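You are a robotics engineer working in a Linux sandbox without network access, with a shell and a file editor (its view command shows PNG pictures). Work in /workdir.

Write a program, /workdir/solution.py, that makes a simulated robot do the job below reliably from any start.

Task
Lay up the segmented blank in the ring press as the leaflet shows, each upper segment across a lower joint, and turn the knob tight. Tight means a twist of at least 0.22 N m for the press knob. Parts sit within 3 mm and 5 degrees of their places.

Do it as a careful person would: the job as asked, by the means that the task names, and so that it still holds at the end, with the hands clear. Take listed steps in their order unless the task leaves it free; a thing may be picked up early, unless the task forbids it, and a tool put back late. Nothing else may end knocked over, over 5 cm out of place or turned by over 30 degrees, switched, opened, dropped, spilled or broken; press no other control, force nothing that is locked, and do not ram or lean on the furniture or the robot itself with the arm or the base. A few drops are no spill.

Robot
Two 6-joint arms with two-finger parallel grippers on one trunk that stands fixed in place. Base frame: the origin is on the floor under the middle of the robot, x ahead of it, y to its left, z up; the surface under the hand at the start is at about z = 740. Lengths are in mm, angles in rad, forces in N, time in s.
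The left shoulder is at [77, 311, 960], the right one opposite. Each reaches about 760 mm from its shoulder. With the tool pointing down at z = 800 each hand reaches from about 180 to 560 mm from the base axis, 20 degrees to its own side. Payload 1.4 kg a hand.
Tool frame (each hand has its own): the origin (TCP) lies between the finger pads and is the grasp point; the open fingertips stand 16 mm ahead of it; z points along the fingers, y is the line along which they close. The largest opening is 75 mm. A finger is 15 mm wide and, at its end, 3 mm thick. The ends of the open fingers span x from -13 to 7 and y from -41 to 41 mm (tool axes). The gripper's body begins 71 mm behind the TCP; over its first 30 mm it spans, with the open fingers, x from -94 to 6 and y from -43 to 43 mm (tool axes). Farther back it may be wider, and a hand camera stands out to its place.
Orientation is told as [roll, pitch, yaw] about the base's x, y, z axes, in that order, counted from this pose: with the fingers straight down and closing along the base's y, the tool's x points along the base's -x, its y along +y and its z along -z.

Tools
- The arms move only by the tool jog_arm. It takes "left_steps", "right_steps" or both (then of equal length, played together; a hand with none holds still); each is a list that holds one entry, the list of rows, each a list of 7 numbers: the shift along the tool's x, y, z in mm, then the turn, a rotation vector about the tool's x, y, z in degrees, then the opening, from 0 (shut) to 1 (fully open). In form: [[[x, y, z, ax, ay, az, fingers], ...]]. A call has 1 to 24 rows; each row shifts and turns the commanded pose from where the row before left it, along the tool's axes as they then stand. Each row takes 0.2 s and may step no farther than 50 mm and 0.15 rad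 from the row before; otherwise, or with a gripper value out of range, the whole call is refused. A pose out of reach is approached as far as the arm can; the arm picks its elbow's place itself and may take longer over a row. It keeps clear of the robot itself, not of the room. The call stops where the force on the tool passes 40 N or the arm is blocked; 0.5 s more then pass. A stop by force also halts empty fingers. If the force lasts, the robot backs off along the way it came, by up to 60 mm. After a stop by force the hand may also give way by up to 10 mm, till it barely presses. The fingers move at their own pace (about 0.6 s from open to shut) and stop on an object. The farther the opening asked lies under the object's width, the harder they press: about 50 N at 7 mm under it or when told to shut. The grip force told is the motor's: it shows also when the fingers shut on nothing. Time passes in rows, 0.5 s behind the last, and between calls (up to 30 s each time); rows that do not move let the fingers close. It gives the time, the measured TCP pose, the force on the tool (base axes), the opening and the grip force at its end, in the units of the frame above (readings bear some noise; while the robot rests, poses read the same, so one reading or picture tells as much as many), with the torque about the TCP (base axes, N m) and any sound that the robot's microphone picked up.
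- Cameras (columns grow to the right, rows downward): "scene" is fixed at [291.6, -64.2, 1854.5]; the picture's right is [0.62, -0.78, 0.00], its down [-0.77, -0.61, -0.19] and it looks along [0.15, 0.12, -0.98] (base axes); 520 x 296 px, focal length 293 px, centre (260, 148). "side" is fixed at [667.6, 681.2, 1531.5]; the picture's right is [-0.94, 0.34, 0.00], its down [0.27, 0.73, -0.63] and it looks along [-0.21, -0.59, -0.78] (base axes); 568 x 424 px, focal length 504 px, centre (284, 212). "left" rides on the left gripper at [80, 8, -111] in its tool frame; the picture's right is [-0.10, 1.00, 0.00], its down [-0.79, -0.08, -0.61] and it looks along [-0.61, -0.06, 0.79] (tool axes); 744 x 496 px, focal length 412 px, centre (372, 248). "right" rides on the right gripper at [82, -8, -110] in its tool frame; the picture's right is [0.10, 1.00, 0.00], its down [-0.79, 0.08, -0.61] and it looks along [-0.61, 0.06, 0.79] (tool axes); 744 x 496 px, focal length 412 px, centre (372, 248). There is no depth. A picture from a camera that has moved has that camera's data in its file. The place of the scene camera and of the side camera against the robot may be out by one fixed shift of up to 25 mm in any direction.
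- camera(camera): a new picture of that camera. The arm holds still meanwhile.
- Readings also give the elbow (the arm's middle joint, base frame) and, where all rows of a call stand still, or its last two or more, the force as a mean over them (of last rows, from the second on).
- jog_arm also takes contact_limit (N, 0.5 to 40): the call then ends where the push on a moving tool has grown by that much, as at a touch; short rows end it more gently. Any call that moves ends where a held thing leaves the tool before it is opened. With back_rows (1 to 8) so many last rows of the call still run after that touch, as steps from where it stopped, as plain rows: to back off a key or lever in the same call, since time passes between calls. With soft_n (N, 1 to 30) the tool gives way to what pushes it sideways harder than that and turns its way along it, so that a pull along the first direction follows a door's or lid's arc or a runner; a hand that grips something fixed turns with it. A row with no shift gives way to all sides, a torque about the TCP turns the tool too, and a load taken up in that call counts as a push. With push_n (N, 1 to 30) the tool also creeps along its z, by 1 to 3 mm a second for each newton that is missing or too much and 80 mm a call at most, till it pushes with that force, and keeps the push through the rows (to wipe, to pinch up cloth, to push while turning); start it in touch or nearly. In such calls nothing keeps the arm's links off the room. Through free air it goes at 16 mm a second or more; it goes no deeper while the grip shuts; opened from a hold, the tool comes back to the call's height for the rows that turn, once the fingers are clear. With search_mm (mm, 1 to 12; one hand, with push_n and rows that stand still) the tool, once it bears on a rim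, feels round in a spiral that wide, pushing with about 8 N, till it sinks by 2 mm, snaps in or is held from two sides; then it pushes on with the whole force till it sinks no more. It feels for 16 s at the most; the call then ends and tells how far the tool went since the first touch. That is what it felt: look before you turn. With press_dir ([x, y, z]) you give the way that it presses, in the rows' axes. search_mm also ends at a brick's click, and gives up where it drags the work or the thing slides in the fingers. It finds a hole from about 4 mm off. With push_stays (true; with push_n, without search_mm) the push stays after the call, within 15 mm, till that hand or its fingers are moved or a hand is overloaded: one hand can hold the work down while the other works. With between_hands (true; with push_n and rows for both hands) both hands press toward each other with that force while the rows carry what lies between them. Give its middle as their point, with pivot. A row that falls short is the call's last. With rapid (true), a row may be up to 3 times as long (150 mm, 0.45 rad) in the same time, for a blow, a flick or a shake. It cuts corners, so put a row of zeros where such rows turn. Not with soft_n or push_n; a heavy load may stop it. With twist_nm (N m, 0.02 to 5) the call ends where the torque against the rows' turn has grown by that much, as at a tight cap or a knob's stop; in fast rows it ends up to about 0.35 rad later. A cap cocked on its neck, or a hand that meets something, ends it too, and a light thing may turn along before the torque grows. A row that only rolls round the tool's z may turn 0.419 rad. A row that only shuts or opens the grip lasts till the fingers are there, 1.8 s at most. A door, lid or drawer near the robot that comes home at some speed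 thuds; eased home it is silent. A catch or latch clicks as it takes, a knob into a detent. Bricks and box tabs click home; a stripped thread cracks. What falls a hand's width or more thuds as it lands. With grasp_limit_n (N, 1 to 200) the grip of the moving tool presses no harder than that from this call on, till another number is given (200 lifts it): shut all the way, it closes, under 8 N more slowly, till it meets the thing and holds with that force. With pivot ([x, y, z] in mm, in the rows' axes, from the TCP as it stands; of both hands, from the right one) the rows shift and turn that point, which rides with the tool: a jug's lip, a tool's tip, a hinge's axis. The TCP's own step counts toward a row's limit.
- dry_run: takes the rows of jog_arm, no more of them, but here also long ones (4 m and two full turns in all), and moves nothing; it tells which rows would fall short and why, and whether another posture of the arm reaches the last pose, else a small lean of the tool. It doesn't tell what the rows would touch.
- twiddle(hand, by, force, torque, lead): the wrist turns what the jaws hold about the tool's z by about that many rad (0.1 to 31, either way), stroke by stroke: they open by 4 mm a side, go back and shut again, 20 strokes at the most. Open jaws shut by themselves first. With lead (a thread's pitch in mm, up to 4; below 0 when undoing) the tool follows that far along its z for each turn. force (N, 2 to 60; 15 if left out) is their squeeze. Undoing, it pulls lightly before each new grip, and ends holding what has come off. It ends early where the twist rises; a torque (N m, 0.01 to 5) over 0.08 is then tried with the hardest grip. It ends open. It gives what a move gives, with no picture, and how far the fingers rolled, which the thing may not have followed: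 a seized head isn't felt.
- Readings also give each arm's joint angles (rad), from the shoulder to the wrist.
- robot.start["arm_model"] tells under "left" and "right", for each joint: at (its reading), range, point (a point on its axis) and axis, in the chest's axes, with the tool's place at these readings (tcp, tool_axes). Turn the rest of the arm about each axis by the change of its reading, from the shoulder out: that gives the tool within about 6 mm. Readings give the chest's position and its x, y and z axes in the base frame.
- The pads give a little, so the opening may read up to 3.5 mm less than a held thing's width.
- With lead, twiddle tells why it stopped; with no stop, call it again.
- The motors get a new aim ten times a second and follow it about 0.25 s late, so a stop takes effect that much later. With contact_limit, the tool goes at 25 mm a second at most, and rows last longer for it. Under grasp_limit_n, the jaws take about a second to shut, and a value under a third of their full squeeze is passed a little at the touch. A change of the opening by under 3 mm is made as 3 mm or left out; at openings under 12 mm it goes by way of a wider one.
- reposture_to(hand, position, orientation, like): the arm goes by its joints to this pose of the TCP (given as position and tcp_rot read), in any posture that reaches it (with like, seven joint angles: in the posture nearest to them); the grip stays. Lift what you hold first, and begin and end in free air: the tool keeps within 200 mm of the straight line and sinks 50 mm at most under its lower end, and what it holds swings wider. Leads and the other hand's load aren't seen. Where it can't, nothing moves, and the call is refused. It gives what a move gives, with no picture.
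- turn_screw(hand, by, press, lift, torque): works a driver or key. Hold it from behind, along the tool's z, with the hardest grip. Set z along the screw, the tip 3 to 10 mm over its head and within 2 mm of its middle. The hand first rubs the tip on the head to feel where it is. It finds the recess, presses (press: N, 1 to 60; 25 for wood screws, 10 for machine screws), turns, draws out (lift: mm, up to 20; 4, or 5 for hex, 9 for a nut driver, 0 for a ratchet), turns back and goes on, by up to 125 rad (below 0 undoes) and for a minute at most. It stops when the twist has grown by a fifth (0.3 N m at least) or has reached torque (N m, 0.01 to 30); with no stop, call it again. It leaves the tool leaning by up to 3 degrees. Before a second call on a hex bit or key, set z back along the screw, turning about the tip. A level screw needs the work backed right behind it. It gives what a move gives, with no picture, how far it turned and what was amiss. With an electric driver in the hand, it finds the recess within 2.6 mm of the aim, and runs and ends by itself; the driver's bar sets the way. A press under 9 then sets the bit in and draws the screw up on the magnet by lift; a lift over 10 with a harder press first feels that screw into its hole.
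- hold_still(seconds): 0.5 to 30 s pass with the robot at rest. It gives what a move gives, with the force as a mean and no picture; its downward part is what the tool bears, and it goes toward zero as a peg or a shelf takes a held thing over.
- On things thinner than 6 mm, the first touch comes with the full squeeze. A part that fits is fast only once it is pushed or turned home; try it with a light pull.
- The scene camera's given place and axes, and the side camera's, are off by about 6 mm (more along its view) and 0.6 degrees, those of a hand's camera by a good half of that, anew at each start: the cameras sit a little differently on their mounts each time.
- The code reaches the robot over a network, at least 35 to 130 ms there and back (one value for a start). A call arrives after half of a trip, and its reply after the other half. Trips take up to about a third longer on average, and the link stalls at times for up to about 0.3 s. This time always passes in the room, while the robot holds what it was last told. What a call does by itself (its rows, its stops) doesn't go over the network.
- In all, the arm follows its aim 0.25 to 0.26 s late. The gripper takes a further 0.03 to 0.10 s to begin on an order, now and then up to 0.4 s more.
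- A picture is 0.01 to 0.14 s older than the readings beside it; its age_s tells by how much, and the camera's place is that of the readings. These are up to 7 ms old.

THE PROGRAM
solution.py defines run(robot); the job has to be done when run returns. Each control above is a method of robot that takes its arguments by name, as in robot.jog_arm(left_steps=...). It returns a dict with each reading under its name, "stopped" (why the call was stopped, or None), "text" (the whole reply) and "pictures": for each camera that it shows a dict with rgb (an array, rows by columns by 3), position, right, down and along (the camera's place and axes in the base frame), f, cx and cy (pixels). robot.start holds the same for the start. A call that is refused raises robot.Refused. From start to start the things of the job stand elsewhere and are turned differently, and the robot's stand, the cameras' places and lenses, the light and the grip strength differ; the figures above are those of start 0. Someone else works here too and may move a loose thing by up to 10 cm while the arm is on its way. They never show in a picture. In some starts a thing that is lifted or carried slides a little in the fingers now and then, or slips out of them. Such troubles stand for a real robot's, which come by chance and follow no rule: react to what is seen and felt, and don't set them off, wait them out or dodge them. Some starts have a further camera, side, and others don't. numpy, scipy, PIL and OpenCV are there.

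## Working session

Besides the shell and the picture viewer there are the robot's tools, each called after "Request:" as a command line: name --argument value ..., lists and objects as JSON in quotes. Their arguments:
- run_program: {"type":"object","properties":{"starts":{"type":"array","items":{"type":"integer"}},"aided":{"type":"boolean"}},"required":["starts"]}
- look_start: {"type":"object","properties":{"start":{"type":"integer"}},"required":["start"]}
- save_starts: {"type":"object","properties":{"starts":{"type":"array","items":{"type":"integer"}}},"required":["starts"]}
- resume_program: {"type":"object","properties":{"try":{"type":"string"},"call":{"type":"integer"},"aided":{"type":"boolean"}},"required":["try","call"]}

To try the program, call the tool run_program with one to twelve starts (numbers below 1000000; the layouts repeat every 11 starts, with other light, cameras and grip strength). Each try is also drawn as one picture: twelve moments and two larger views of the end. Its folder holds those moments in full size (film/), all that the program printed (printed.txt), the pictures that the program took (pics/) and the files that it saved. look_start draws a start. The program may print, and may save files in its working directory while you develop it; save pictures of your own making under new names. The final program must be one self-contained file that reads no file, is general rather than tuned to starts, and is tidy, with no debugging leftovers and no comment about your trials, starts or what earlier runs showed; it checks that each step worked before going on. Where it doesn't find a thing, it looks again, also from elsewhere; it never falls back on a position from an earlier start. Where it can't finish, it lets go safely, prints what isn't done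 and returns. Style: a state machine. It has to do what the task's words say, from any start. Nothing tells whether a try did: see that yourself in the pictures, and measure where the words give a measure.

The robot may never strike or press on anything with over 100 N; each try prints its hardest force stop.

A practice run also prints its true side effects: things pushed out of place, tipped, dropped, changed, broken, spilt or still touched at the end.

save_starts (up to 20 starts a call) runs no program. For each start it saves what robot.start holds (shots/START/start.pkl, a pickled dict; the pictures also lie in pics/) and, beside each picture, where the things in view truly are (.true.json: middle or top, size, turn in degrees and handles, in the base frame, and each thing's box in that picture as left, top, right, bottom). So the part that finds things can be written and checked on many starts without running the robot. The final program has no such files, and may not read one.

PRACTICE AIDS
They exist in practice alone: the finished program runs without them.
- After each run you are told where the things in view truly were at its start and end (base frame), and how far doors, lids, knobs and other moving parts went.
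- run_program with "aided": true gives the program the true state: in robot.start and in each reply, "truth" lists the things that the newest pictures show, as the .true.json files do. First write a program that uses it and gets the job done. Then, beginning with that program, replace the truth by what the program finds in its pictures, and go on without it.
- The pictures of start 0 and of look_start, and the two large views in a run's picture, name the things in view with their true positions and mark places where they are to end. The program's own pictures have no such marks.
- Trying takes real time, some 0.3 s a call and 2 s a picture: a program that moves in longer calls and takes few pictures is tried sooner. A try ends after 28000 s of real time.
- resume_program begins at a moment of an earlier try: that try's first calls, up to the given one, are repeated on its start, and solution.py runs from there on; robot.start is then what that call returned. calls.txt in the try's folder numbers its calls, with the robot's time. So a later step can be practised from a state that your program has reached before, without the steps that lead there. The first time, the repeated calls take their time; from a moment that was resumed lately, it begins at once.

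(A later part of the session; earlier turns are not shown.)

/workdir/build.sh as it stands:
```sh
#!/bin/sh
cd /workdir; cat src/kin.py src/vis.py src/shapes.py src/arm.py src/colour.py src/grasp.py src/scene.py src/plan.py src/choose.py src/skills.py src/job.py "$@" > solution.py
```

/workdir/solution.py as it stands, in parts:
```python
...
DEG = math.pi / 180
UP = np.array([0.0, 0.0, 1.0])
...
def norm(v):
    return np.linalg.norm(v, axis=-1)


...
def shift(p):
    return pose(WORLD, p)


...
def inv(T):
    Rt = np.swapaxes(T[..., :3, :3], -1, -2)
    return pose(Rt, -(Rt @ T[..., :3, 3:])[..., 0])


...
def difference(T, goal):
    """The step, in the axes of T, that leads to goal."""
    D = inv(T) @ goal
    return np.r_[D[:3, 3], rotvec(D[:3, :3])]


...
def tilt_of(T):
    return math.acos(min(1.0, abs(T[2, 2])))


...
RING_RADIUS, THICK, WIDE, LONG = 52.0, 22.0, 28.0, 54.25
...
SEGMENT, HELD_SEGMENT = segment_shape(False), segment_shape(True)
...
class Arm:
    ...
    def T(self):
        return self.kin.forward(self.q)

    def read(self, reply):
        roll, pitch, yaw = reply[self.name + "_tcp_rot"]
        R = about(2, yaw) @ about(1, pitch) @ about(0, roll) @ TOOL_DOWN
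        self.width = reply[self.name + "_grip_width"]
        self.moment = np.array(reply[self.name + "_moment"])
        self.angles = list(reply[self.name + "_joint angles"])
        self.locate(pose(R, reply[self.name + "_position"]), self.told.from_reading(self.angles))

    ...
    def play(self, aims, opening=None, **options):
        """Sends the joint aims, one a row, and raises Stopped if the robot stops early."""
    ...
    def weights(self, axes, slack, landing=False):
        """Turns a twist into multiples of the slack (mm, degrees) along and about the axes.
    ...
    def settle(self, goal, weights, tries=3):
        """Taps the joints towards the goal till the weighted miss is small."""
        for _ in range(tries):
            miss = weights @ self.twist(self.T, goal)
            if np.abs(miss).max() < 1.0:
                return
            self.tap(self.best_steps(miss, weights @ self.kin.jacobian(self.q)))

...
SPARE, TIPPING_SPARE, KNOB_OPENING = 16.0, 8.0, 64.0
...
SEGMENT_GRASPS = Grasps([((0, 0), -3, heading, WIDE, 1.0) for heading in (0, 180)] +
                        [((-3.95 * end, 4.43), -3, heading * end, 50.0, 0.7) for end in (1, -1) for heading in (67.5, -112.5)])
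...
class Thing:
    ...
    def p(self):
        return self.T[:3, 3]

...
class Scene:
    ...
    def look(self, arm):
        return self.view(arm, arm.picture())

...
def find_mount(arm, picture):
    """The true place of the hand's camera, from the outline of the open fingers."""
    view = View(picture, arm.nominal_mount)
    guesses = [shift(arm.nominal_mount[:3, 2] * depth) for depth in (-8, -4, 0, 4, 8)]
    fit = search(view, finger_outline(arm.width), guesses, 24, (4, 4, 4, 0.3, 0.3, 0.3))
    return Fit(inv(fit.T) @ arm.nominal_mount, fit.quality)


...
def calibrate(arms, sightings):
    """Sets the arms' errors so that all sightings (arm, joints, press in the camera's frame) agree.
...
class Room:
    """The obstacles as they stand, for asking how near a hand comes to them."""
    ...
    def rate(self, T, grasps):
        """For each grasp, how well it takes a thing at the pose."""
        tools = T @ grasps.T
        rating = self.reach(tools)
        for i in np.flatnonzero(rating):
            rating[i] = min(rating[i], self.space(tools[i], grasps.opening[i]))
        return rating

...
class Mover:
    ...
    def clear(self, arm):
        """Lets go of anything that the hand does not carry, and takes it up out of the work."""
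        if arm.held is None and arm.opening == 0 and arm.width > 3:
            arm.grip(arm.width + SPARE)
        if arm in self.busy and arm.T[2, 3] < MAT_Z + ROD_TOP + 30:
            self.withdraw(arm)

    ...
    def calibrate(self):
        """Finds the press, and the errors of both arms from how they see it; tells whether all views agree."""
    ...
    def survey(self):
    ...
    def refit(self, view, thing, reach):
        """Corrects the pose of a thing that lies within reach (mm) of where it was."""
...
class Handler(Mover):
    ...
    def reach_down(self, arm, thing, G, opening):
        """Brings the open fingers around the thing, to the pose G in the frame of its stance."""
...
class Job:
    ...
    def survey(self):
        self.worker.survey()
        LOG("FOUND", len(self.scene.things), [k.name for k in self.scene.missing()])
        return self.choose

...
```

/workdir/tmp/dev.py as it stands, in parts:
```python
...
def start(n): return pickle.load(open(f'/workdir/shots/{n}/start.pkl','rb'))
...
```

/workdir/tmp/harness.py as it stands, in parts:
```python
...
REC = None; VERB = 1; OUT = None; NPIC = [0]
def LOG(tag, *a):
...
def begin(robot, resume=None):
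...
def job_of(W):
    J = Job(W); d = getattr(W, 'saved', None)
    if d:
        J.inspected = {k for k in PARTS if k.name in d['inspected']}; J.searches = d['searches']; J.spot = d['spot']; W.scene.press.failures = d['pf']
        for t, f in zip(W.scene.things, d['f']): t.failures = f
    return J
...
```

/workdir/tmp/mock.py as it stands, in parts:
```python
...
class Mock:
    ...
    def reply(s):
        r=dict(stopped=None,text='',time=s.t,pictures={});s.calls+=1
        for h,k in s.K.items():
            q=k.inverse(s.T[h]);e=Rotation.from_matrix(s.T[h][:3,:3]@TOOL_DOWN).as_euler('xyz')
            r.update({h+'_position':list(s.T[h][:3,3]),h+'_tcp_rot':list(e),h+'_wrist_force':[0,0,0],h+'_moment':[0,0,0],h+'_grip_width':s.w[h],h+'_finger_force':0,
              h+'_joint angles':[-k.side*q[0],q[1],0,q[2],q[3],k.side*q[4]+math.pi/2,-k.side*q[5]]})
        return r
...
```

```bash
cd /workdir && cat src/choose.py; cat tmp/lg.sh tmp/sv.py; ls runs/021_start31 | grep -v '^v0' | head -30
```

```text
# --------------------------------------------------------------------------- choosing how to do a step

def best_checked(scores, check, most=400):
    """The index of the best score, and that score, once each is multiplied by its costly check."""
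    best = (None, 0.0)
    for i in np.argsort(-scores, axis=None)[:most]:
        if scores.flat[i] <= best[1]:
            break
        index = np.unravel_index(i, scores.shape)
        best = max(best, (index, scores.flat[i] * check(*index)), key=lambda entry: entry[1])
    return best


class Transfer:
    """A thing to be taken by an arm with one of its grasps, and either its seat or its stance on the table."""

    def __init__(self, thing, arm=None, grasp=None, seat=None, T=None):
        self.thing, self.arm, self.grasp, self.seat, self.T = thing, arm, grasp, seat, T
        self.grasps, self.in_stance = thing.grasps, thing.in_stance


class Planner:
    """Finds arms, grasps and places that are within reach and clear of everything."""
    LEAST = 0.22

    def __init__(self, scene):
        self.scene, self.arms = scene, scene.arms
        self.random = np.random.default_rng(0)

    def whim(self, thing, shape):
        """Factors for scores that bring other ways to the fore once a thing has given trouble."""
        return 1 - min(0.15 * thing.failures, 0.6) * self.random.random(shape)

    def press_room(self, arm, press, layers=4):
        """The room around the press and its lowest layers, were it to stand at that pose."""
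        scene = self.scene
        around = [(PRESS.solids, press, 0)] + [(t.shape.solids, press @ t.seat.T, 0) for t in scene.laid if t.seat.layer < layers]
        return Room(scene, arm, [scene.press, *(t for t in scene.things if norm(t.p - press[:3, 3]) < 125 or t.seat)], around)

    def seat_ratings(self, arm, seat, press):
        """For each grasp, how well the arm lays a part with it, the press standing at that pose."""
        room, grasps = self.press_room(arm, press), seat.kind.grasps
        if seat.kind.shape is not SEGMENT:
            rating = np.minimum(room.rate(press @ seat.T, grasps), room.reach(press @ seat.near(up=seat.travel) @ grasps.T))
            return np.tile(rating.reshape(-1, len(TILTS)).max(0), len(rating) // len(TILTS))
        tools = press @ np.array([seat.near(out=out, up=3) for out in (6, 0)])[:, None] @ grasps.T
        rating = np.minimum(room.rate(press @ seat.near(up=3), grasps), room.reach(tools[0]))
        rating[(grasps.width != WIDE) & bool(seat.layer)] = 0.0
        for g in np.flatnonzero(rating):
            rating[g] = min(rating[g], *(room.space(T, grasps.width[g]) for T in tools[:1 + seat.layer, g]))
        return rating

    def ways_to_lay(self, seats, press):
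        """The ratings by arm, seat and grasp; for the upper ring, which needs a fine hand, only the better ones count."""
        ratings = np.array([[self.seat_ratings(arm, seat, press) for seat in seats] for arm in self.arms])
        return ratings * (ratings >= 0.72 * ratings.max((0, 2), keepdims=True)) if seats[0].layer == 1 else ratings

    def direct(self, things, seats):
        """The easiest transfer of one of the things straight to one of the seats, or None."""
        grasps = seats[0].kind.grasps
        puts = self.ways_to_lay(seats, self.scene.press.T)
        picks = np.array([[Room(self.scene, arm).rate(t.stance, grasps) for t in things] for arm in self.arms])
        both = np.minimum(puts[:, None], picks[:, :, None])
        merits = np.array([grasps.merit * self.whim(t, len(grasps.T)) / (1 + t.failures) for t in things])
        scores = np.where(both > self.LEAST, both * merits[:, None], 0.0)
        a, t, s, g = np.unravel_index(scores.argmax(), scores.shape)
        return Transfer(things[t], self.arms[a], g, seat=seats[s]) if scores.any() else None

    def best_turn(self, arm, seat):
        """The turn (degrees) of a round part about the rod with which the arm that holds it works best."""
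        turns = np.arange(0, 360, 5)
        room, press = Room(self.scene, arm), self.scene.press.T
        tools = np.array([press @ turned(seat.near(up=up), turns) @ inv(arm.in_hand) for up in (0, seat.travel + LIFT)])
        scores = arm.ease(arm.kin.inverse(tools)).min(0) - 0.1 * np.abs(arm.kin.inverse(tools[0])[:, 4]) / DEG
        index, _ = best_checked(np.nan_to_num(scores), lambda n: room.space(tools[0, n], arm.width + SPARE))
        if index is None:
            raise Trouble(f"the {seat.kind.name} is held in a way that does not reach the rod")
        return turns[index]

    def swing(self, arm, G, highest):
        """The range of turns (degrees, clockwise) for a stroke at the knob with the tool at G in its frame, and its ease."""
        seat, turns = LEAFLET[-1][0], np.arange(0, 360, 5)
        tools = np.array([self.scene.press.T @ turned(seat.near(up=up), turns) @ G for up in (0, highest)])
        ease = arm.ease(arm.kin.inverse(tools)).min(0)
        ease[self.press_room(arm, self.scene.press.T, 3).clearance(tools[0], KNOB_OPENING) < 2] = 0.0
        for length in (120, 90, 60, 40):
            worst = np.min([np.roll(ease, k) for k in range(length // 5 + 1)], 0)
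            if worst.max() > 10:
                return turns[worst.argmax()], length, worst.max()
        return 0, 0, 0.0

    def knob_stroke(self):
        """The arm, the tool's pose in the knob's frame, and the start and length of the best stroke."""
        strokes = [(arm, G, *self.swing(arm, G, LIFT)) for arm in self.arms for G in KNOB_GRASPS.T[:len(TILTS)]]
        return max(strokes, key=lambda s: s[3] + min(s[4], 22) - tilt_of(s[1]) / DEG / 4)[:4]

    def free_spots(self, thing, press):
        """Flat places with room for the thing and for fingers around it."""
        scene, radius = self.scene, thing.shape.radius
        spots = np.mgrid[300:650:22, -350:351:28, 0:1].reshape(3, -1).T + [0, scene.home[1, 3], 0]
        free = scene.on_mat(spots, radius + 6)
        if thing.kind.material != "pale":
            free |= ~scene.on_mat(spots, -radius - 14)
        keep_off = [(T[:3, 3], 125) for T in (scene.press.T, press)]
        for centre, room in keep_off + [(t.p, t.shape.radius + 12) for t in scene.loose if t is not thing]:
            free &= norm((spots - centre)[:, :2]) > radius + room
        return spots[free] + np.outer(scene.ground(spots[free]), UP)

    @staticmethod
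    def put_manner(transfer, way):
        """The stance in which a thing is put on the ground, level or rolled either way, and its pose once it is let go."""
        def grounded(T, own):
            return lifted(T, -apply(T @ own, transfer.thing.shape.corners)[:, 2].min())

        rest = pose(about(0, way * 90 * DEG)) @ transfer.in_stance
        rest = rest @ pose(about(1, math.pi * (rest[2, 2] < -0.8)))
        return grounded(pose(about(0, way * 57 * DEG)), transfer.in_stance), grounded(rest, np.eye(4))

    def staging(self, thing, seats, press, begun=None):
        """A transfer of the thing to a free spot from where it gets to one of the seats, or None.

        With a transfer that is begun, its arm and grasp are kept.
        """
        scene, transfer = self.scene, begun or Transfer(thing)
        grasps, flat = transfer.grasps, thing.kind.grasps
        places = pose(about(2, np.arange(0, 360, 15) * DEG)[:, None], self.free_spots(thing, press)).reshape(-1, 4, 4)
        manners = [self.put_manner(transfer, way) for way in ((0, 1, -1) if grasps is EDGEWISE_GRASPS else (0,))]
        poses, rests = (np.concatenate([places @ manner[i] for manner in manners]) for i in (0, 1))
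        rooms = [Room(scene, arm, [thing], [(FULL_PRESS, press, 0)]) for arm in self.arms]
        firsts, onward = [], []
        for room in rooms:
            if begun is None:
                picks = Room(scene, room.arm).rate(thing.stance, grasps) * grasps.merit * self.whim(thing, len(grasps.T))
                firsts += [(room, g, picks[g]) for g in np.argsort(-picks)[:4] if picks[g] > 0.08]
            elif begun.arm is room.arm:
                firsts += [(room, begun.grasp, 1.0)]
        if not firsts or not len(poses):
            return None
        for room, puts in zip(rooms, self.ways_to_lay(seats, press).max(1) * flat.merit):
            onward += [(room, g, np.minimum(room.reach(rests @ flat.T[g]), puts[g])) for g in np.argsort(-puts)[:10]]
        onward_ratings = np.array([step[2] for step in onward]) * (rests[:, 2, 2] > 0.8)
        nearness = 1 - norm(poses[:, :3, 3] - thing.p) / 2500 - norm(poses[:, :3, 3] - press[:3, 3]) / 2500
        scores = np.array([room.reach(poses @ grasps.T[g]) * rating for room, g, rating in firsts]) * nearness
        scores *= (0.03 + 0.1 * (rests[:, 2, 2] > 0.8) + onward_ratings.max(0)) * self.whim(thing, len(poses))

        def check(i, n):
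            room, g, _ = firsts[i]
            space = room.space(poses[n] @ grasps.T[g], grasps.width[g] + (SPARE if poses[n, 2, 2] > 0.8 else TIPPING_SPARE - 2))
            room, g, ratings = onward[onward_ratings[:, n].argmax()]
            return min(space, room.space(rests[n] @ flat.T[g], flat.opening[g])) if ratings[n] and space else space

        index, _ = best_checked(scores, check)
        if index is None:
            return None
        room, transfer.grasp, _ = firsts[index[0]]
        transfer.arm, transfer.seat, transfer.T = room.arm, None, poses[index[1]]
        return transfer

    def handiness(self, thing, pull=(0, 0, 0)):
        """How well the thing, shifted by the pull, could be taken once the press is full."""
        grasps, best = thing.grasps, 0.0
        tools = shift(pull) @ thing.stance @ grasps.T
        for arm in self.arms:
            room = Room(self.scene, arm, [thing], [(FULL_PRESS, self.scene.press.T, 0)])
            best = max(best, best_checked(room.reach(tools), lambda g: room.space(tools[g], grasps.opening[g]))[1])
        return best

    def press_ease(self, poses):
        """For each pose of the press, how easily (degrees from the joints' limits) the hardest open seat is reached."""
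        scene, grasps = self.scene, SEGMENT_GRASPS
        worst = np.full(len(poses), 30.0)
        for seat in scene.open_seats(sum(LEAFLET[:5], [])):
            best = np.full(len(poses), -30.0)
            for arm in self.arms:
                room = Room(scene, arm, scene.things)
                tools = seat.near(out=4, up=3) @ grasps.T
                usable = (grasps.width == WIDE) | (seat is LEAFLET[0][0])
                usable[usable] = [room.space(scene.press.T @ tools[g], grasps.opening[g]) > 0.6 for g in np.flatnonzero(usable)]
                eases = [arm.ease(arm.kin.inverse(lifted(poses[:, None] @ tools[usable], up))) for up in (0, LIFT)]
                best = np.maximum(best, np.minimum(*eases).max(1, initial=-30.0))
            worst = np.minimum(worst, best)
        return worst

    def working_pose(self):
        """Where the press should stand: with every seat in easy reach, and not far from where it is."""
        scene = self.scene
        steps = np.concatenate([circle(length, 24, 0) for length in (30, 45, 60, 72, 85, 100, 130, 170)])
        turns = np.array([0, -7, 7, -14, 14])
        poses = pose(about(2, yaw_of(scene.given) + turns * DEG)[:, None], scene.press.p + steps).reshape(-1, 4, 4)
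        effort = np.repeat(np.abs(turns), len(steps)) / 3.5 + np.tile(norm(steps), len(turns)) / 12
        fit = scene.on_mat(poses[:, :3, 3], 62)
        poses, effort = poses[fit], effort[fit]
        ease = np.minimum(*(self.press_ease(turned(poses, turn)) for turn in (-3, 3)))
        return poses[(np.minimum(ease, 22) - effort - [0.7 * len(self.blockers(T)) for T in poses]).argmax()]

    def blockers(self, goal):
        """The loose things in the way of the press to the goal."""
        path = np.linspace(self.scene.press.p[:2], goal[:2, 3], 5)
        gaps = [norm(apply(t.T, t.shape.corners)[:, None, :2] - path).min(0) for t in self.scene.loose]
        return [t for t, gap in zip(self.scene.loose, gaps) if gap.min() < min(106, gap[0] - 1)]

    def rod_grasp(self, goal):
        """The transfer with which the press is best drawn to the goal, or None."""
        scene, grasps = self.scene, ROD_GRASPS
        rooms = [Room(scene, arm) for arm in self.arms]
        ahead = [Room(scene, arm, [scene.press, *scene.laid]) for arm in self.arms]
        scores = np.array([np.minimum(room.reach(scene.press.T @ grasps.T), room.reach(goal @ grasps.T)) for room in rooms])
        index, _ = best_checked(scores * grasps.merit * self.whim(scene.press, scores.shape), lambda a, g: min(
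            rooms[a].space(scene.press.T @ grasps.T[g], 30.0), ahead[a].space(goal @ grasps.T[g], 30.0)))
        return index and Transfer(scene.press, self.arms[index[0]], index[1], T=goal)

    def pulls(self, thing):
        """Shifts that would make the thing handier, with their gains."""
        scene = self.scene
        pulls = np.concatenate([circle(length, 16, 0) for length in (30, 50, 75)])
        farness = np.min([norm((thing.p + pulls - arm.kin.base)[:, :2]) for arm in self.arms], 0)
        gains = np.array([self.handiness(thing, pull) for pull in pulls])
        gains += 0.4 * np.clip((farness.max() - farness) / 150, 0, 1) ** 2 + 0.02
        gains *= np.where(scene.on_mat(thing.p + pulls, 12) == scene.on_mat(thing.p), 1.0, 0.4)
        room, outline = Room(scene, self.arms[0], [thing]), at_height(apply(thing.T, thing.shape.dots), MAT_Z + 8)
        for i, pull in enumerate(pulls):
            gaps = room.gaps(outline + np.linspace(0.2 * pull, 1.1 * pull, 6)[:, None])
            gains[i] *= np.clip(gaps.min() / 5, 0.05, 1) * (1 - norm(pull) / 300) * scene.on_table(thing.p + 1.3 * pull)
        return pulls, gains * self.whim(thing, len(gains))

    def rake(self, thing):
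        """An arm, a pose of its shut fingers behind the thing's top and their stroke from there; or None."""
        scene, dots = self.scene, apply(thing.T, thing.shape.dots)
        top = dots[dots[:, 2] > dots[:, 2].max() - 12]
        level, middle = top[:, 2].max(), apply(thing.T, thing.shape.middle * UP)
        manners = np.array(list(itertools.product((0, -20, 20, -40, 40), (0, 20, 35, 45, 52, 58, 63),
                                                  (0, -45, 45, -90, 90, -105, 105))))
        backs = np.array([4, 9, 15, 22])
        pulls, gains = self.pulls(thing)
        best = (0.0,)
        for arm in self.arms:
            line = math.degrees(math.atan2(*(middle - arm.kin.base)[1::-1]))
            hands = np.array([tool_pose((0, 0, 0), line + turn, tilt, spin) for turn, tilt, spin in manners])
            lowest = apply(hands, [(x, y, 16) for x in (-6.5, 6.5) for y in (-3, 3)])[..., 2].min(1)
            touch = apply(hands, [(0, 0, 16)])[:, 0]
            touch = touch - hands[:, :3, 2] * np.maximum((touch[:, 2] - lowest - 7) / hands[:, 2, 2], 0)[:, None]
            hands = shift(np.c_[middle[:2] - touch[:, :2], level - 11 - lowest]) @ hands
            with_it, without = Room(scene, arm), Room(scene, arm, [thing])
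            for i in np.argsort(-gains)[:10]:
                way = unit(pulls[i])
                behind = ((middle - top) @ way).max()
                starts = shift(-np.outer(behind + 3 + backs, way))[:, None] @ hands
                ends = shift(pulls[i] - (behind + 5) * way) @ hands
                scores = np.minimum(with_it.reach(starts), without.reach(ends)) * (1 - manners[:, 1] / 250) * gains[i]
                scores *= (1 - backs[:, None] / 100) * self.whim(thing, scores.shape)
                index, score = best_checked(np.where(scores > best[0], scores, 0.0), lambda b, n: min(
                    with_it.space(starts[b, n], 0.0, 4.0), without.space(ends[n], 0.0, 4.0),
                    without.space((starts[b, n] + ends[n]) / 2, 0.0, 4.0)), 250)
                if score > best[0]:
                    best = (score, arm, starts[index], (ends[index[1]] - starts[index])[:3, 3])
        return best[1:] or None
#!/bin/sh
# lg.sh run [regex] : upper-case lines of a log
grep -E "^\[[0-9]+ [0-9]+s\] +(${2:-[A-Z]})" /workdir/runs/$1/log.txt | cut -c1-${3:-130}
import sys,cv2;sys.path.insert(0,'/workdir/tmp')
from plot import grid
# sv.py run:call ... [crop=x0,y0,x1,y1] [sc=..]
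crop=(258,150,858,600);sc=1;cols=2;ims=[]
for a in sys.argv[1:]:
    if a.startswith('crop='): crop=tuple(map(int,a[5:].split(',')))
    elif a.startswith('sc='): sc=float(a[3:])
    elif a.startswith('cols='): cols=int(a[5:])
    else:
        r,ks=a.split(':')
        for k in ks.split(','):
            im=cv2.imread(f'/workdir/runs/{r}/v{int(k):04d}.jpg')[crop[1]:crop[3],crop[0]:crop[2]]
            im=(255*(im/255.)**.75).astype('uint8');im=cv2.resize(im,None,fx=sc,fy=sc,interpolation=cv2.INTER_AREA);cv2.putText(im,f'{r[-6:]}:{k}',(4,16),0,.5,(0,255,255));ims.append(im)
grid(ims,cols)
calls.txt
film
film.png
log.txt
pics
printed.txt
solution.py
state115.pkl
state125.pkl
state142.pkl
state162.pkl
state185.pkl
state195.pkl
state207.pkl
state229.pkl
state248.pkl
state263.pkl
state282.pkl
state308.pkl
state332.pkl
state347.pkl
state370.pkl
state377.pkl
state390.pkl
state396.pkl
state416.pkl
state439.pkl
state464.pkl
state48.pkl
state480.pkl
```

```bash
cd /workdir && for s in 22 23 24 25 26 27 28 29 30 31 32; do echo -n "$s: "; grep -E "\] width" runs/021_start$s/log.txt | awk '{printf "%s ",$4}' | cut -c1-170; echo; done; head -5 runs/021_start31/calls.txt | cut -c1-200; cat tmp/ed.py
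```

```text
22: 27.10 7.40 20.90 26.90 26.90 26.90 27.10 26.90 27.40 27.60 27.60 26.90 27.10 26.90 27.10 27.10 26.90 27.80 27.10 

23: 27.00 7.40 27.00 27.00 27.00 27.00 27.00 27.00 48.80 27.00 27.00 27.00 27.00 27.80 27.00 27.80 27.00 27.00 27.80 48.80 27.00 27.00 27.80 27.00 27.80 27.00 27.80 48.80 27.

24: 26.90 26.90 7.40 27.10 26.90 26.90 26.90 26.90 26.70 26.90 26.90 27.10 26.90 26.90 26.90 26.90 27.80 26.90 26.90 49.00 26.90 27.10 27.60 26.70 27.60 26.90 27.80 49.00 26.

25: 27.20 7.20 21.10 27.20 27.20 27.20 27.20 27.00 27.20 27.20 27.20 27.00 27.20 48.80 27.20 48.80 27.00 27.00 27.90 27.00 27.90 49.20 27.20 27.90 27.00 27.70 21.10 27.00 27.

26: 27.10 27.10 27.10 7.30 27.30 27.10 27.10 27.10 27.10 27.10 27.10 27.10 27.10 27.70 27.10 49.10 27.10 27.10 27.10 27.10 27.90 27.10 27.30 27.10 0.00 20.50 27.10 48.80 27.1

27: 7.40 27.00 27.00 27.40 27.10 27.00 27.00 27.00 27.10 27.00 27.00 27.00 27.00 27.00 27.60 27.00 26.90 49.00 27.00 26.90 27.80 27.00 26.90 28.00 27.00 27.00 27.80 

28: 27.00 27.00 7.20 27.20 27.00 27.00 27.00 27.60 27.00 27.00 48.80 27.00 27.00 27.20 27.00 27.00 48.80 27.00 27.00 27.90 27.00 27.70 27.00 27.70 49.20 27.00 27.90 34.40 35.

29: 27.00 7.30 27.00 27.00 27.00 27.00 27.00 27.00 27.00 27.00 27.00 27.00 27.00 27.00 27.80 27.00 27.00 27.00 27.80 27.00 27.80 27.00 27.80 27.30 27.00 27.80 34.00 35.40 

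30: 26.90 27.00 7.40 49.00 35.50 21.00 27.00 27.00 26.90 27.00 27.00 27.00 26.90 27.20 26.90 27.00 27.00 27.00 26.90 27.00 26.90 27.00 27.80 27.00 0.00 20.60 27.00 0.00 21.00

31: 27.20 27.20 7.40 26.90 27.20 27.20 26.90 0.00 26.90 26.90 21.10 20.50 26.90 26.90 49.30 26.90 0.00 27.20 26.90 26.90 49.00 26.90 26.90 26.90 26.90 26.90 26.90 26.90 26.90

32: 26.90 26.90 27.10 7.30 49.00 26.90 26.90 27.10 26.90 27.10 26.90 27.10 26.90 26.90 26.90 26.90 27.10 49.00 26.90 49.00 26.90 27.80 27.10 28.10 26.90 27.80 49.00 26.90 27.

1 2.7 s jog_arm
2 5.3 s jog_arm
3 6.5 s jog_arm
4 6.5 s camera
5 9.2 s jog_arm
def sub(f, a, b, n=1):
    f = '/workdir/src/' + f + '.py'
    s = open(f).read(); assert s.count(a) >= 1, (f, a[:80]); open(f, 'w').write(s.replace(a, b) if n == 0 else s.replace(a, b, n))
def between(f, a, b, new):
    """replace from the start of a up to (not including) b; b None = end of file"""
    f = '/workdir/src/' + f + '.py'
    s = open(f).read(); i = s.index(a); j = len(s) if b is None else s.index(b, i + 1); open(f, 'w').write(s[:i] + new + s[j:])
```

```bash
cd /workdir && cat > tmp/e14.py <<'EOF'


def run(robot):
    W = begin(robot); J = job_of(W); S = W.scene
    for a in S.arms: a.mount = find_mount(a, robot.start['pictures'][a.name]).T
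    W.calibrate(); W.survey()
    def plain(a): a.play([a.q] * 3, 0.0, grasp_limit_n=200)
    def light(a): a.play([a.q] * 3, WIDE - 1, grasp_limit_n=200)
    def lim4(a): a.play([a.q] * 3, 0.0, grasp_limit_n=4)
    def lim15(a): a.play([a.q] * 3, 0.0, grasp_limit_n=15)
    def loose(a): a.play([a.q] * 3, WIDE + 1.5, grasp_limit_n=200)
    variants = [plain, light, lim4, lim15, loose]
    n = 0; used = []
    while n < 50 and len(used) < 14:
        best = (0,)
        for t in S.loose:
            if t.shape is SEGMENT and t.upright and tilt_of(t.T) < 4 * DEG and t not in used:
                for a in S.arms:
                    r = Room(S, a).rate(t.stance, SEGMENT_GRASPS) * (SEGMENT_GRASPS.width == WIDE) * SEGMENT_GRASPS.merit
                    if r.max() > best[0]: best = (r.max(), t, a, r.argmax())
        if not best[0]: break
        _, t, a, g = best; G = SEGMENT_GRASPS.T[g]; used.append(t)
        LOG('NEW', t.kind.name, t.p.round(), a.name, g, round(tilt_of(G) / DEG))
        try:
            W.reach_down(a, t, G, WIDE + SPARE)
            for k in range(10):
                v = variants[n % 5]; way = 1 if n % 2 else -1; n += 1
                goal = shift(4.5 * way * t.T[:3, 1] + 1.5 * UP) @ t.stance @ G
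                a.settle(goal, a.weights(t.T[:3, :3], (3, 1.2, 2, 3, 3, 3)), 2)
                W.refit(S.look(a), t, 6)
                T0 = t.T; off = (inv(a.T) @ t.T)[1, 3]; t0 = REC.t
                v(a); w = a.width; f = REC.reply[a.name + '_finger_force']; dt = REC.t - t0
                a.play([a.q] * 3, WIDE + SPARE, grasp_limit_n=200)
                t.T = shift(-off * a.T[:3, 1]) @ t.T
                try:
                    W.refit(S.look(a), t, 10); d = difference(T0, t.T)
                except Trouble: d = np.full(6, 99.0)
                bad = norm(d[:3]) > 9 or norm(d[3:]) > 10 * DEG
                LOG('TRIAL', v.__name__, off, w, f, dt, d, 'SHOT' if bad else '')
                if bad: break
        except Trouble as e: LOG('oops', e)
        try: W.clear(a)
        except Trouble as e: LOG('oops', e)
EOF
./build.sh tmp/harness.py tmp/e14.py && python3 -c "import ast;ast.parse(open('solution.py').read())"
```

```text
(no output)
```

```bash
cd /workdir && cat src/vis.py
```

```text
# --------------------------------------------------------------------------- bodies

class Solid:
    """A convex body: the points p with normals @ p <= limits."""

    def __init__(self, corners):
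        self.corners = np.asarray(corners, float)
        planes = np.unique(np.round(ConvexHull(self.corners).equations, 5), axis=0)
        self.normals, self.limits = planes[:, :3], -planes[:, 3]

    def hides(self, eye, pts, grow):
        room = self.limits + grow - self.normals @ eye
        rate = (pts - eye) @ self.normals.T
        t = room / np.where(np.abs(rate) < 1e-9, 1e-9, rate)
        enter = np.where(rate < 0, t, 0.0).max(1)
        leave = np.where(rate < 0, 1.0, t).min(1)
        return enter < np.minimum(leave, 1.0)

    def distance(self, pts):
        """At most the true distance; below zero inside."""
        return (pts @ self.normals.T - self.limits).max(-1)

    def surface(self, spacing):
        """The corners and points all over the faces."""
        pts = [self.corners]
        for a, b, c in self.corners[ConvexHull(self.corners).simplices]:
            n = int(2 * norm(np.array([b - a, c - b, a - c])).max() / spacing) + 1
            i, j = np.triu_indices(n + 1)
            pts.append(a + (np.outer(i, b - c) + np.outer(j, c - a)) / n)
        pts = np.concatenate(pts)
        return pts[np.unique(np.round(pts / spacing), axis=0, return_index=True)[1]]


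def circle(radius, n, z, turn=0.0):
    a = turn + 2 * math.pi * np.arange(n) / n
    return np.c_[radius * np.cos(a), radius * np.sin(a), np.full(n, float(z))]


def at_height(pts, z):
    return np.c_[pts[:, :2], np.full(len(pts), float(z))]


def loop(pts):
    return np.stack([pts, np.roll(pts, -1, 0)], 1)


def prism(outline, z0, z1):
    return Solid(np.r_[at_height(outline, z0), at_height(outline, z1)])


def box(x, y, z):
    return Solid(list(itertools.product(x, y, z)))


class Shape:
    """Solids, sharp edges, and upright cylinders (x, y, radius, z0, z1) whose outline depends on the view."""

    def __init__(self, solids, edges, cylinders=()):
        self.solids, self.edges, self.cylinders = solids, np.concatenate(edges), cylinders
        rims = [circle(r, 8, z) + [x, y, 0] for x, y, r, z0, z1 in cylinders for z in np.arange(z1, z0, -6.0)]
        lines = [np.linspace(a, b, int(norm(b - a) / 7) + 2) for a, b in self.edges]
        dots = np.concatenate([s.corners for s in solids] + rims + lines)
        self.dots = dots[np.unique(np.round(dots / 4.0), axis=0, return_index=True)[1]]
        self.corners = np.concatenate([s.corners for s in solids]) if solids else self.dots
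        self.middle = (self.corners.min(0) + self.corners.max(0)) / 2
        self.radius = norm(self.corners - self.middle).max()

    def outline(self, eye):
        edges = [self.edges]
        for x, y, radius, z0, z1 in self.cylinders:
            spread = math.acos(min(1.0, radius / max(math.hypot(eye[0] - x, eye[1] - y), 1e-6)))
            for a in math.atan2(eye[1] - y, eye[0] - x) + np.array([-spread, spread]):
                edges.append([[(x + radius * math.cos(a), y + radius * math.sin(a), z) for z in (z0, z1)]])
        return np.concatenate(edges)


def hidden(eye, pts, bodies):
    """Which points lie behind any of the bodies, given as (solids, pose, growth)."""
    out = np.zeros(len(pts), bool)
    for solids, T, grow in bodies:
        Ti = inv(T)
        e, p = apply(Ti, eye), apply(Ti, pts)
        for s in solids:
            out |= s.hides(e, p, grow)
    return out


# --------------------------------------------------------------------------- poses from picture edges

class View:
    """A picture with its camera's pose T (x right, y down, z along)."""
    BINS = 8

    def __init__(self, picture, T, blockers=()):
        self.T, self.blockers = T, list(blockers)
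        self.f = picture["f"]
        self.centre = np.array([picture["cx"], picture["cy"]]) - 0.5
        self.smooth = cv2.GaussianBlur(np.asarray(picture["rgb"], np.float32), (0, 0), 0.7)
        self.size = np.array(self.smooth.shape[1::-1])
        self.maps = None

    @property
    def eye(self):
        return self.T[:3, 3]

    def pixels(self, cam_pts):
        return cam_pts[..., :2] / np.maximum(cam_pts[..., 2:], 1e-3) * self.f + self.centre

    def project(self, pts):
        return self.pixels(apply(inv(self.T), pts))

    def rays(self, uv):
        d = (np.asarray(uv, float) - self.centre) / self.f
        return np.concatenate([d, np.ones(d.shape[:-1] + (1,))], -1) @ self.T[:3, :3].T

    def on_plane(self, uv, z):
        d = self.rays(uv)
        return self.eye + d * ((z - self.eye[2]) / np.minimum(d[..., 2:], -1e-3))

    def sees(self, pts, others=()):
        uv = self.project(pts)
        seen = ((uv > 3) & (uv < self.size - 4)).all(-1)
        seen[seen] = ~hidden(self.eye, pts[seen], list(others) + self.blockers)
        return seen

    def silhouette(self, solids, T, size, origin=0.0, scale=1.0):
        """The pixels that the solids cover, in a window of the picture."""
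        out = np.zeros(size[::-1], np.uint8)
        for s in solids:
            p = apply(inv(self.T) @ T, s.corners)
            if p[:, 2].min() > 10:
                uv = (self.pixels(p) - origin) * scale
                cv2.fillConvexPoly(out, cv2.convexHull(np.round(uv).astype(np.int32)), 1)
        return out

    def mask(self, bodies, grow=0):
        """The pixels that the bodies cover, and those within grow of them."""
        out = np.zeros(self.size[::-1], np.uint8)
        for solids, T, _ in bodies:
            out |= self.silhouette(solids, T, self.size)
        return cv2.dilate(out, np.ones((2 * grow + 1,) * 2, np.uint8)) > 0

    def slid(self, shape, T, offset):
        """The pose moved across the picture by an offset in pixels."""
        middle = apply(T, shape.middle)
        ray = unit(self.rays(self.project(middle) + offset))
        return shift(self.eye + ray * norm(middle - self.eye) - middle) @ T

    def scale_at(self, spot):
        """Pixels to the millimetre."""
        return self.f / max((spot - self.eye) @ self.T[:3, 2], 20.0)

    @staticmethod
    def sample(image, uv):
        flat = np.asarray(uv, np.float32).reshape(len(uv), -1, 2)
        got = cv2.remap(image, flat[..., 0], flat[..., 1], cv2.INTER_LINEAR, borderMode=cv2.BORDER_REPLICATE)
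        return got.reshape(np.shape(uv)[:-1] + image.shape[2:])

    def edge_maps(self):
        """For each direction, how much of an edge there is across it near each pixel (0 to 1)."""
        if self.maps is None:
            shades = np.sqrt(self.smooth + 8.0) * 22.0
            gx = cv2.Sobel(shades, cv2.CV_32F, 1, 0, scale=0.125)
            gy = cv2.Sobel(shades, cv2.CV_32F, 0, 1, scale=0.125)
            mean = np.full((1, 3), 1 / 3, np.float32)
            xx, xy, yy = (cv2.transform(m, mean) for m in (gx * gx, gx * gy, gy * gy))
            self.maps = []
            for k in range(self.BINS):
                c, s = math.cos(k * math.pi / self.BINS), math.sin(k * math.pi / self.BINS)
                across = c * c * xx + 2 * c * s * xy + s * s * yy
                g = np.sqrt(np.maximum(across - 3.0 * (xx + yy - across), 0))
                self.maps.append(cv2.dilate(g / (g + 4.0), np.ones((3, 3), np.uint8)))
        return self.maps


class Outline:
    """Points along those edges of a shape that a view can see."""

    def __init__(self, view, shape, T, others=(), step=4.0):
        C = inv(view.T) @ T
        eye = inv(C)[:3, 3]
        edges = shape.outline(eye)
        ends = apply(C, edges)
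        uv = view.pixels(ends)
        length = np.where(ends[:, :, 2].min(1) > 15, np.minimum(norm(uv[:, 1] - uv[:, 0]) / step, 150), 0)
        marks = np.r_[0, np.cumsum(length)]
        at = np.arange(0.5, marks[-1])
        line = np.searchsorted(marks, at) - 1
        along = edges[line, 1] - edges[line, 0]
        pts = edges[line, 0] + along * ((at - marks[line]) / length[line])[:, None]
        keep = ~hidden(eye, pts, [(shape.solids, np.eye(4), -0.12)])
        self.possible = max(int(keep.sum()), 1)
        keep[keep] = view.sees(apply(T, pts[keep]), others)
        self.view, self.pts, self.line, self.along = view, pts[keep], line[keep], unit(along[keep])

    def __len__(self):
        return len(self.pts)

    def seen_at(self, T):
        """Pixels, edge normals in the picture, and camera-frame points."""
        C = inv(self.view.T) @ T
        p = apply(C, self.pts)
        uv = self.view.pixels(p)
        d = unit(self.view.pixels(p + 0.1 * self.along @ C[:3, :3].T) - uv)
        return uv, np.c_[-d[:, 1], d[:, 0]], p

    def match(self, T, reach):
        """For each point the offset (px) of the likeliest picture edge within reach, and its strength (0 to 1)."""
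        uv, normal, _ = self.seen_at(T)
        steps = np.arange(-math.ceil(reach) - 1.0, math.ceil(reach) + 1.25, 0.5)
        side = np.c_[normal[:, 1], -normal[:, 0]]
        spots = uv[:, None, None] + normal[:, None, None] * steps[None, :, None, None]
        spots = spots + side[:, None, None] * np.array([-1.5, 0.0, 1.5])[None, None, :, None]
        profile = self.view.sample(self.view.smooth, spots).mean(2) + 8.0
        level = profile.mean(1, keepdims=True)
        profile = 5.2 * np.sqrt(level) * (profile / level) ** 2.1  # The lens blurs light, not its code values.
        g = np.sqrt(((profile[:, 2:] - profile[:, :-2]) ** 2).mean(2))
        a, b, c = g[:, :-2], g[:, 1:-1], g[:, 2:]
        offset = steps[2:-2] + 0.25 * np.clip((a - c) / np.minimum(a - 2 * b + c, -1e-6), -1, 1)
        strength = np.where((b >= a) & (b > c), b * b / (b * b + 10.0), 0.0)
        best = (strength * np.sqrt(b) * np.exp(-1.5 * (offset / reach) ** 2)).argmax(1)
        rows = np.arange(len(uv))
        return offset[rows, best], strength[rows, best]

    def slopes(self, T):
        """How the points move along their normals with a shift and a turn of the shape (its own axes)."""
        uv, normal, p = self.seen_at(T)
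        v = self.view
        g = np.c_[normal * v.f, -((uv - v.centre) * normal).sum(1)] / p[:, 2:]
        g = g @ (v.T[:3, :3].T @ T[:3, :3])
        return np.c_[g, np.cross(self.pts, g)]

    def best_shift(self, T, reach):
        """The shift of the outline by up to reach pixels that meets the most edges, and their mean strength."""
        uv, normal, _ = self.seen_at(T)
        maps, (w, h) = self.view.edge_maps(), self.view.size
        bins = np.round(np.arctan2(normal[:, 1], normal[:, 0]) / math.pi * View.BINS).astype(int) % View.BINS
        total = np.zeros((2 * reach + 1, 2 * reach + 1), np.float32)
        for (u, v), k in zip(np.round(uv).astype(int).tolist(), bins.tolist()):
            u0, u1, v0, v1 = max(u - reach, 0), min(u + reach + 1, w), max(v - reach, 0), min(v + reach + 1, h)
            total[v0 - v + reach:v1 - v + reach, u0 - u + reach:u1 - u + reach] += maps[k][v0:v1, u0:u1]
        v, u = np.unravel_index(total.argmax(), total.shape)
        return np.array([u - reach, v - reach]), total[v, u] / (len(uv) + 4)


class Fit:
    """A pose found from edges: quality is the share of the seen outline that lies on picture edges."""

    def __init__(self, T, quality=0.0, seen=0.0):
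        self.T, self.quality, self.seen = T, quality, seen


def belief(T, spread, axes):
    """Information matrix, in the axes of T, of six standard deviations (mm, degrees) in the given axes."""
    A = np.kron(np.eye(2), axes.T @ T[:3, :3]) / (np.array(spread) * np.repeat([1.0, DEG], 3))[:, None]
    return A.T @ A


def refine(view, shape, T, spread, others=(), axes=WORLD, expected=None, reaches=(6, 4.5, 3, 2.2, 1.6, 1.6)):
    """Fits the pose T of a shape to the picture; spread tells how far from the expected pose it may lie."""
    expected = T if expected is None else expected
    prior = belief(expected, spread, axes)
    for i, reach in enumerate(reaches):
        if i % 2 == 0:
            outline = Outline(view, shape, T, others)
        if len(outline) < 10:
            return Fit(expected)
        offset, strength = outline.match(T, reach)
        J = outline.slopes(T)
        pull, move = difference(T, expected), np.zeros(6)
        for scale in (0.8 * reach, 0.5 * reach, 0.35 * reach):
            w = strength / (1 + ((offset - J @ move) / scale) ** 2) ** 2
            move = np.linalg.solve(J.T @ (J * w[:, None]) + prior, J.T @ (w * offset) + prior @ pull)
        T = nudged(T, move)
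    quality = (strength * np.exp(-0.5 * ((offset - J @ move) / 0.7) ** 2)).sum() / (len(outline) + 3)
    return Fit(rigid(T), float(quality), len(outline) / outline.possible)


def search(view, shape, guesses, reach, spread, others=(), axes=WORLD, keep=3):
    """The best fit, starting from each guess shifted across the picture by up to reach pixels."""
    ranked = []
    for guess in guesses:
        outline = Outline(view, shape, guess, others, 7.0)
        if len(outline) >= 6:
            offset, score = outline.best_shift(guess, reach)
            ranked.append((score, view.slid(shape, guess, offset), guess))
    ranked.sort(key=lambda entry: -entry[0])
    fits = [refine(view, shape, T, spread, others, axes, guess) for _, T, guess in ranked[:keep]]
    return max(fits, key=lambda fit: fit.quality, default=Fit(guesses[0]))
```

```bash
cd /workdir && cat tmp/k8.py; cat tmp/u8.py; cat tmp/rp.py; tail -40 runs/021_start28/log.txt | head -3; grep -n "saved 678" -A40 runs/021_start28/log.txt | cut -c1-150 | head -60
```

```text
from rp import *
import re,sys
run=sys.argv[1];L=open(f'/workdir/runs/{run}/log.txt').read().split('\n')
k0=[int(re.match(r'\[(\d+)',l).group(1)) for l in L if 'LAID plate' in l][0]
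W=state(run,min(x for x in states(run) if x>=k0));S=W.scene;plate=S.the(TOP_PLATE);plate.T=lifted(plate.T,-1)
ups=sorted([t for t in S.laid if t.seat.layer==1],key=lambda t:SEATS.index(t.seat))
def rel(t): return difference(S.press.T@t.seat.T,t.T)
print('state',[ (SEATS.index(t.seat),rel(t)[:2].round(1).tolist()) for t in ups])
ks=[(int(re.match(r'\[(\d+) (\d+)',l).group(1)),int(re.match(r'\[(\d+) (\d+)',l).group(2))) for l in L if re.search(r'\] (plate q|LAID plate)',l)]
ims=[]
for n,(k,tm) in enumerate(ks):
    if n%int(sys.argv[2]): continue
    v=view_of(W,run,k,50.0)
    g=[shift(unit(plate.p-v.eye)*d)@plate.T for d in (0,-4,4,-8,8)];K0=(KNOB.solids,lifted(plate.T,35),1)
    f=search(v,PLATE,g,40,(10,10,4,1,1,.1),[K0],keep=5)
    if f.quality<.5: continue
    D=f.T@inv(plate.T);S.move_press(D@S.press.T)
    p=search(v,PRESS,list(turned(S.press.T,(0,-3,-8))),3,(.7,.7,.3,.2,.2,5),S.bodies(S.press,plate)+[(PLATE.solids,f.T,.5)])
    if p.quality>.4: S.move_press(p.T)
    plate.T=f.T
    out=[]
    for t in ups:
        oth=S.bodies(t);ax=(S.press.T@t.seat.T)[:3,:3]
        r=max((refine(v,SEGMENT,t.T@shift((0,o,0)),(1,2,.1,.1,.1,2),oth,ax,reaches=(4,3,2.2,1.6)) for o in (0,1.5,3)),key=lambda f:f.quality)
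        if r.quality>.5 and r.seen>.1: t.T=r.T;out.append('%d:%.1f,%.1f,%.0f'%(SEATS.index(t.seat),*rel(t)[:2],rel(t)[5]/DEG))
    print(k,tm,'%.2f %.2f yaw %.1f tilt %.1f'%(f.quality,p.quality,yaw_of(S.press.T)/DEG,tilt_of(f.T)/DEG),*out)
from off import *
import off
for n in map(int,sys.argv[1:]):
    f=f'/workdir/tmp/scene{n}.pkl'
    if os.path.exists(f): os.remove(f)
    seen=[];old=Scene.detect
    def det(s,c):
        r=old(s,c);seen.extend((t.kind.name,t.p.copy(),t.trust+norm(t.p-c.view.eye)/2500) for t in r);return r
    Scene.detect=det;t0=time.time();S=survey(n);Scene.detect=old
    T=truth(n);pt=[t for t in T if t['name']=='ring press'][0];o=S.home[:2,3]-pt['centre'][:2]
    def d(k,p): return min([norm(p[:2]-o-t['centre'][:2]) for t in T if t['name']==k] or [0])
    good=[q for k,p,q in seen if 'segment' in k and d(k,p)<14];bad=[(k[:3],p[:2].round(),round(q,2)) for k,p,q in seen if 'segment' in k and d(k,p)>=14]
    print(n,'%.0fs'%(time.time()-t0),[k.name for k in S.missing()],'err',np.round(sorted([d(t.kind.name,t.p) for t in S.things])[-3:],1),'q',np.round(np.percentile(good,[0,10,50]),2),'PK',[round(q,2) for k,p,q in seen if 'segment' not in k],'bad',bad,[nm(t) for t in S.things if not t.upright])
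import sys;sys.path.insert(0,'/workdir/tmp')
from dev import *
use('kin','vis','shapes','arm','colour','grasp','scene','plan','choose','skills','job')
exec(open('/workdir/tmp/harness.py').read())
def LOG(*a): pass
class R0:
    Refused=Exception
    def __init__(s,st): s.start=st
def state(run,k):
    f=f'/workdir/runs/{run}/state{k}.pkl';return begin(R0(pickle.load(open(f,'rb'))['start']),f)
def states(run): return sorted(int(os.path.basename(f)[5:-4]) for f in glob.glob(f'/workdir/runs/{run}/state*.pkl'))
def view_of(W,run,k,width=0.0):
    name,f=callpics(run)[k];pic=load_pic(f);S=W.scene;a=S.arms[name=='right'];o=S.other(a)
    a.joints=a.told.inverse(camera_pose(pic)@inv(a.told_mount));a.width=width
    o.joints=o.kin.inverse(tool_pose((290,470*o.side,950),35*o.side,10))
    return S.view(a,pic)
def nm(t): return '%s(%d,%d)'%(t.kind.name[:3],*t.p[:2])
def draw(im,view,things,sc=1,col=(0,255,0)):
    for t in things:
        o=Outline(view,t.shape,t.T,[],4.0)
        if len(o): dots(im,o.seen_at(t.T)[0],sc,col)
    return im
[901 1543s] knob q0.78 s1.00 d[-0.1 -0.1 -0.   0.4  0.   0.4]
[903 1546s] TWIST the left arm stopped: stopped in row 3 (left hand): the torque grew by the amount asked; the commanded pose is now the measured one [ 9. 20. -1.]
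[903 1546s] STROKE [ -0.5  -0.6   4.2   0.1  -0.2 -29.6] 0 35.30 1 [0.2 0.4 0. ] [-2.7 -0.9 -2. ] [507.1  54.7] [ 9. 20. -1.]
720:[678 1082s] saved 678
721-[678 1082s] state pick
722-[678 1082s] pick kno [682. 324. 749.] left 9 18
723-[682 1092s] refit q0.74 s1.00 d[-1.2 -0.2  0.8  1.2 -0.8 -0.2]
724-[684 1096s] at grasp [ 0.7  0.6 -1.1  0.4  0.3 -0.1]
725-[685 1098s] width 35.30
726-[687 1100s] held q0.61 s0.84 d[-0.9  0.   0.2 -0.1 -1.  -0.3]
727-[687 1100s] state start_knob
728-[690 1105s] held q0.59 s0.83 d[-0.3 -0.   0.1 -0.2  0.1 -0. ]
729-[690 1105s] plate q0.74 s0.51 d[ 0.5 -1.   2.7 -0.2 -0.3  0. ]
730-[692 1107s] held q0.59 s0.83 d[-0.1 -0.   0.  -0.1  0.1  0. ]
731-[692 1107s] plate q0.73 s0.54 d[ 0.1 -0.2  0.1 -0.2 -0.3  0. ]
732-[692 1107s] hold [-2.6 -0.1  1.3  0.2  0.7  0. ] [3.4, 0.2, -0.7, -0.1, -0.5, -0.0]
733-[696 1112s] held q0.56 s0.86 d[-0.2  0.  -0.   0.3  0.7 -0. ]
734-[696 1112s] plate q0.68 s0.55 d[ 0.9 -0.2 -0.2 -0.2 -0.3 -0. ]
735-[696 1112s] hold [-2.3  0.1 -1.5  0.1  0.8  1.3] [2.9, 0.1, 0.8, -0.1, -0.5, -0.2]
736-[700 1118s] held q0.57 s0.86 d[-0.1  0.   0.   0.1  0.  -0.1]
737-[700 1118s] plate q0.66 s0.55 d[-0.  -0.3 -0.1 -0.2 -0.3  0. ]
738-[700 1118s] hold [-2.4 -0.3 -1.5 -1.   0.7  3.1] [3.1, 0.3, 0.8, 0.7, -0.4, -0.4]
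739-[704 1123s] held q0.56 s0.86 d[ 0.  -0.   0.  -0.1  0.   0. ]
740-[704 1123s] plate q0.64 s0.55 d[ 0.3  0.1  0.1 -0.2 -0.3  0. ]
741-[704 1123s] hold [-2.4  0.1 -1.4 -0.4  0.7  2.1] [3.0, 0.0, 0.7, 0.2, -0.5, -0.3]
742-[708 1128s] held q0.57 s0.86 d[ 0.   0.  -0.   0.1 -0.  -0.1]
743-[708 1128s] plate q0.56 s0.56 d[ 1.1 -0.9  0.1  0.2  0.4  0. ]
744-[708 1128s] hold [-4.4 -0.  -1.6 -0.8  0.5  2.9] [6.1, 0.0, 0.8, 0.5, -0.3, -0.4]
745-[712 1133s] held q0.57 s0.86 d[-0. -0.  0. -0.  0.  0.]
746-[712 1133s] plate q0.56 s0.56 d[ 0.5  0.1 -0.1  0.2  0.5 -0. ]
747-[712 1133s] hold [-4.4  0.1 -1.3  0.1  0.4  1.6] [6.1, 0.2, 0.7, -0.1, -0.2, -0.2]
748-[714 1136s] held q0.60 s0.82 d[ 0.3 -0.   0.1 -0.2 -1.5  0. ]
749-[714 1136s] plate q0.66 s0.58 d[ 0.2  1.4 -0.6 -0.1 -0.2 -0. ]
750-[714 1136s] KNOB [-2.6  0.1  1.3  0.1 -1.6  0. ]
751-[716 1144s] held q0.61 s0.83 d[-0.4 -0.   0.1  0.1  0.2 -0.1]
752-[716 1144s] plate q0.65 s0.57 d[-1.8  0.5 -1.7 -0.2  0.2  0. ]
753-[716 1144s] KNOB [ -1.5   2.6   1.3  -0.6  -1.3 -59.6]
754-[718 1146s] held q0.58 s0.84 d[ 0.   0.1  0.   0.  -0.1 -0. ]
755-[718 1146s] plate q0.64 s0.57 d[ 0.   0.2  0.9 -0.2  0.1  0. ]
756-[718 1146s] KNOB [ -1.4   2.7   1.3  -0.5  -1.3 -59.6]
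757-[721 1151s] state choose
758-[721 1151s] saved 721
759-[721 1151s] state tighten
760-[721 1151s] STROKES left 27 30 120
```

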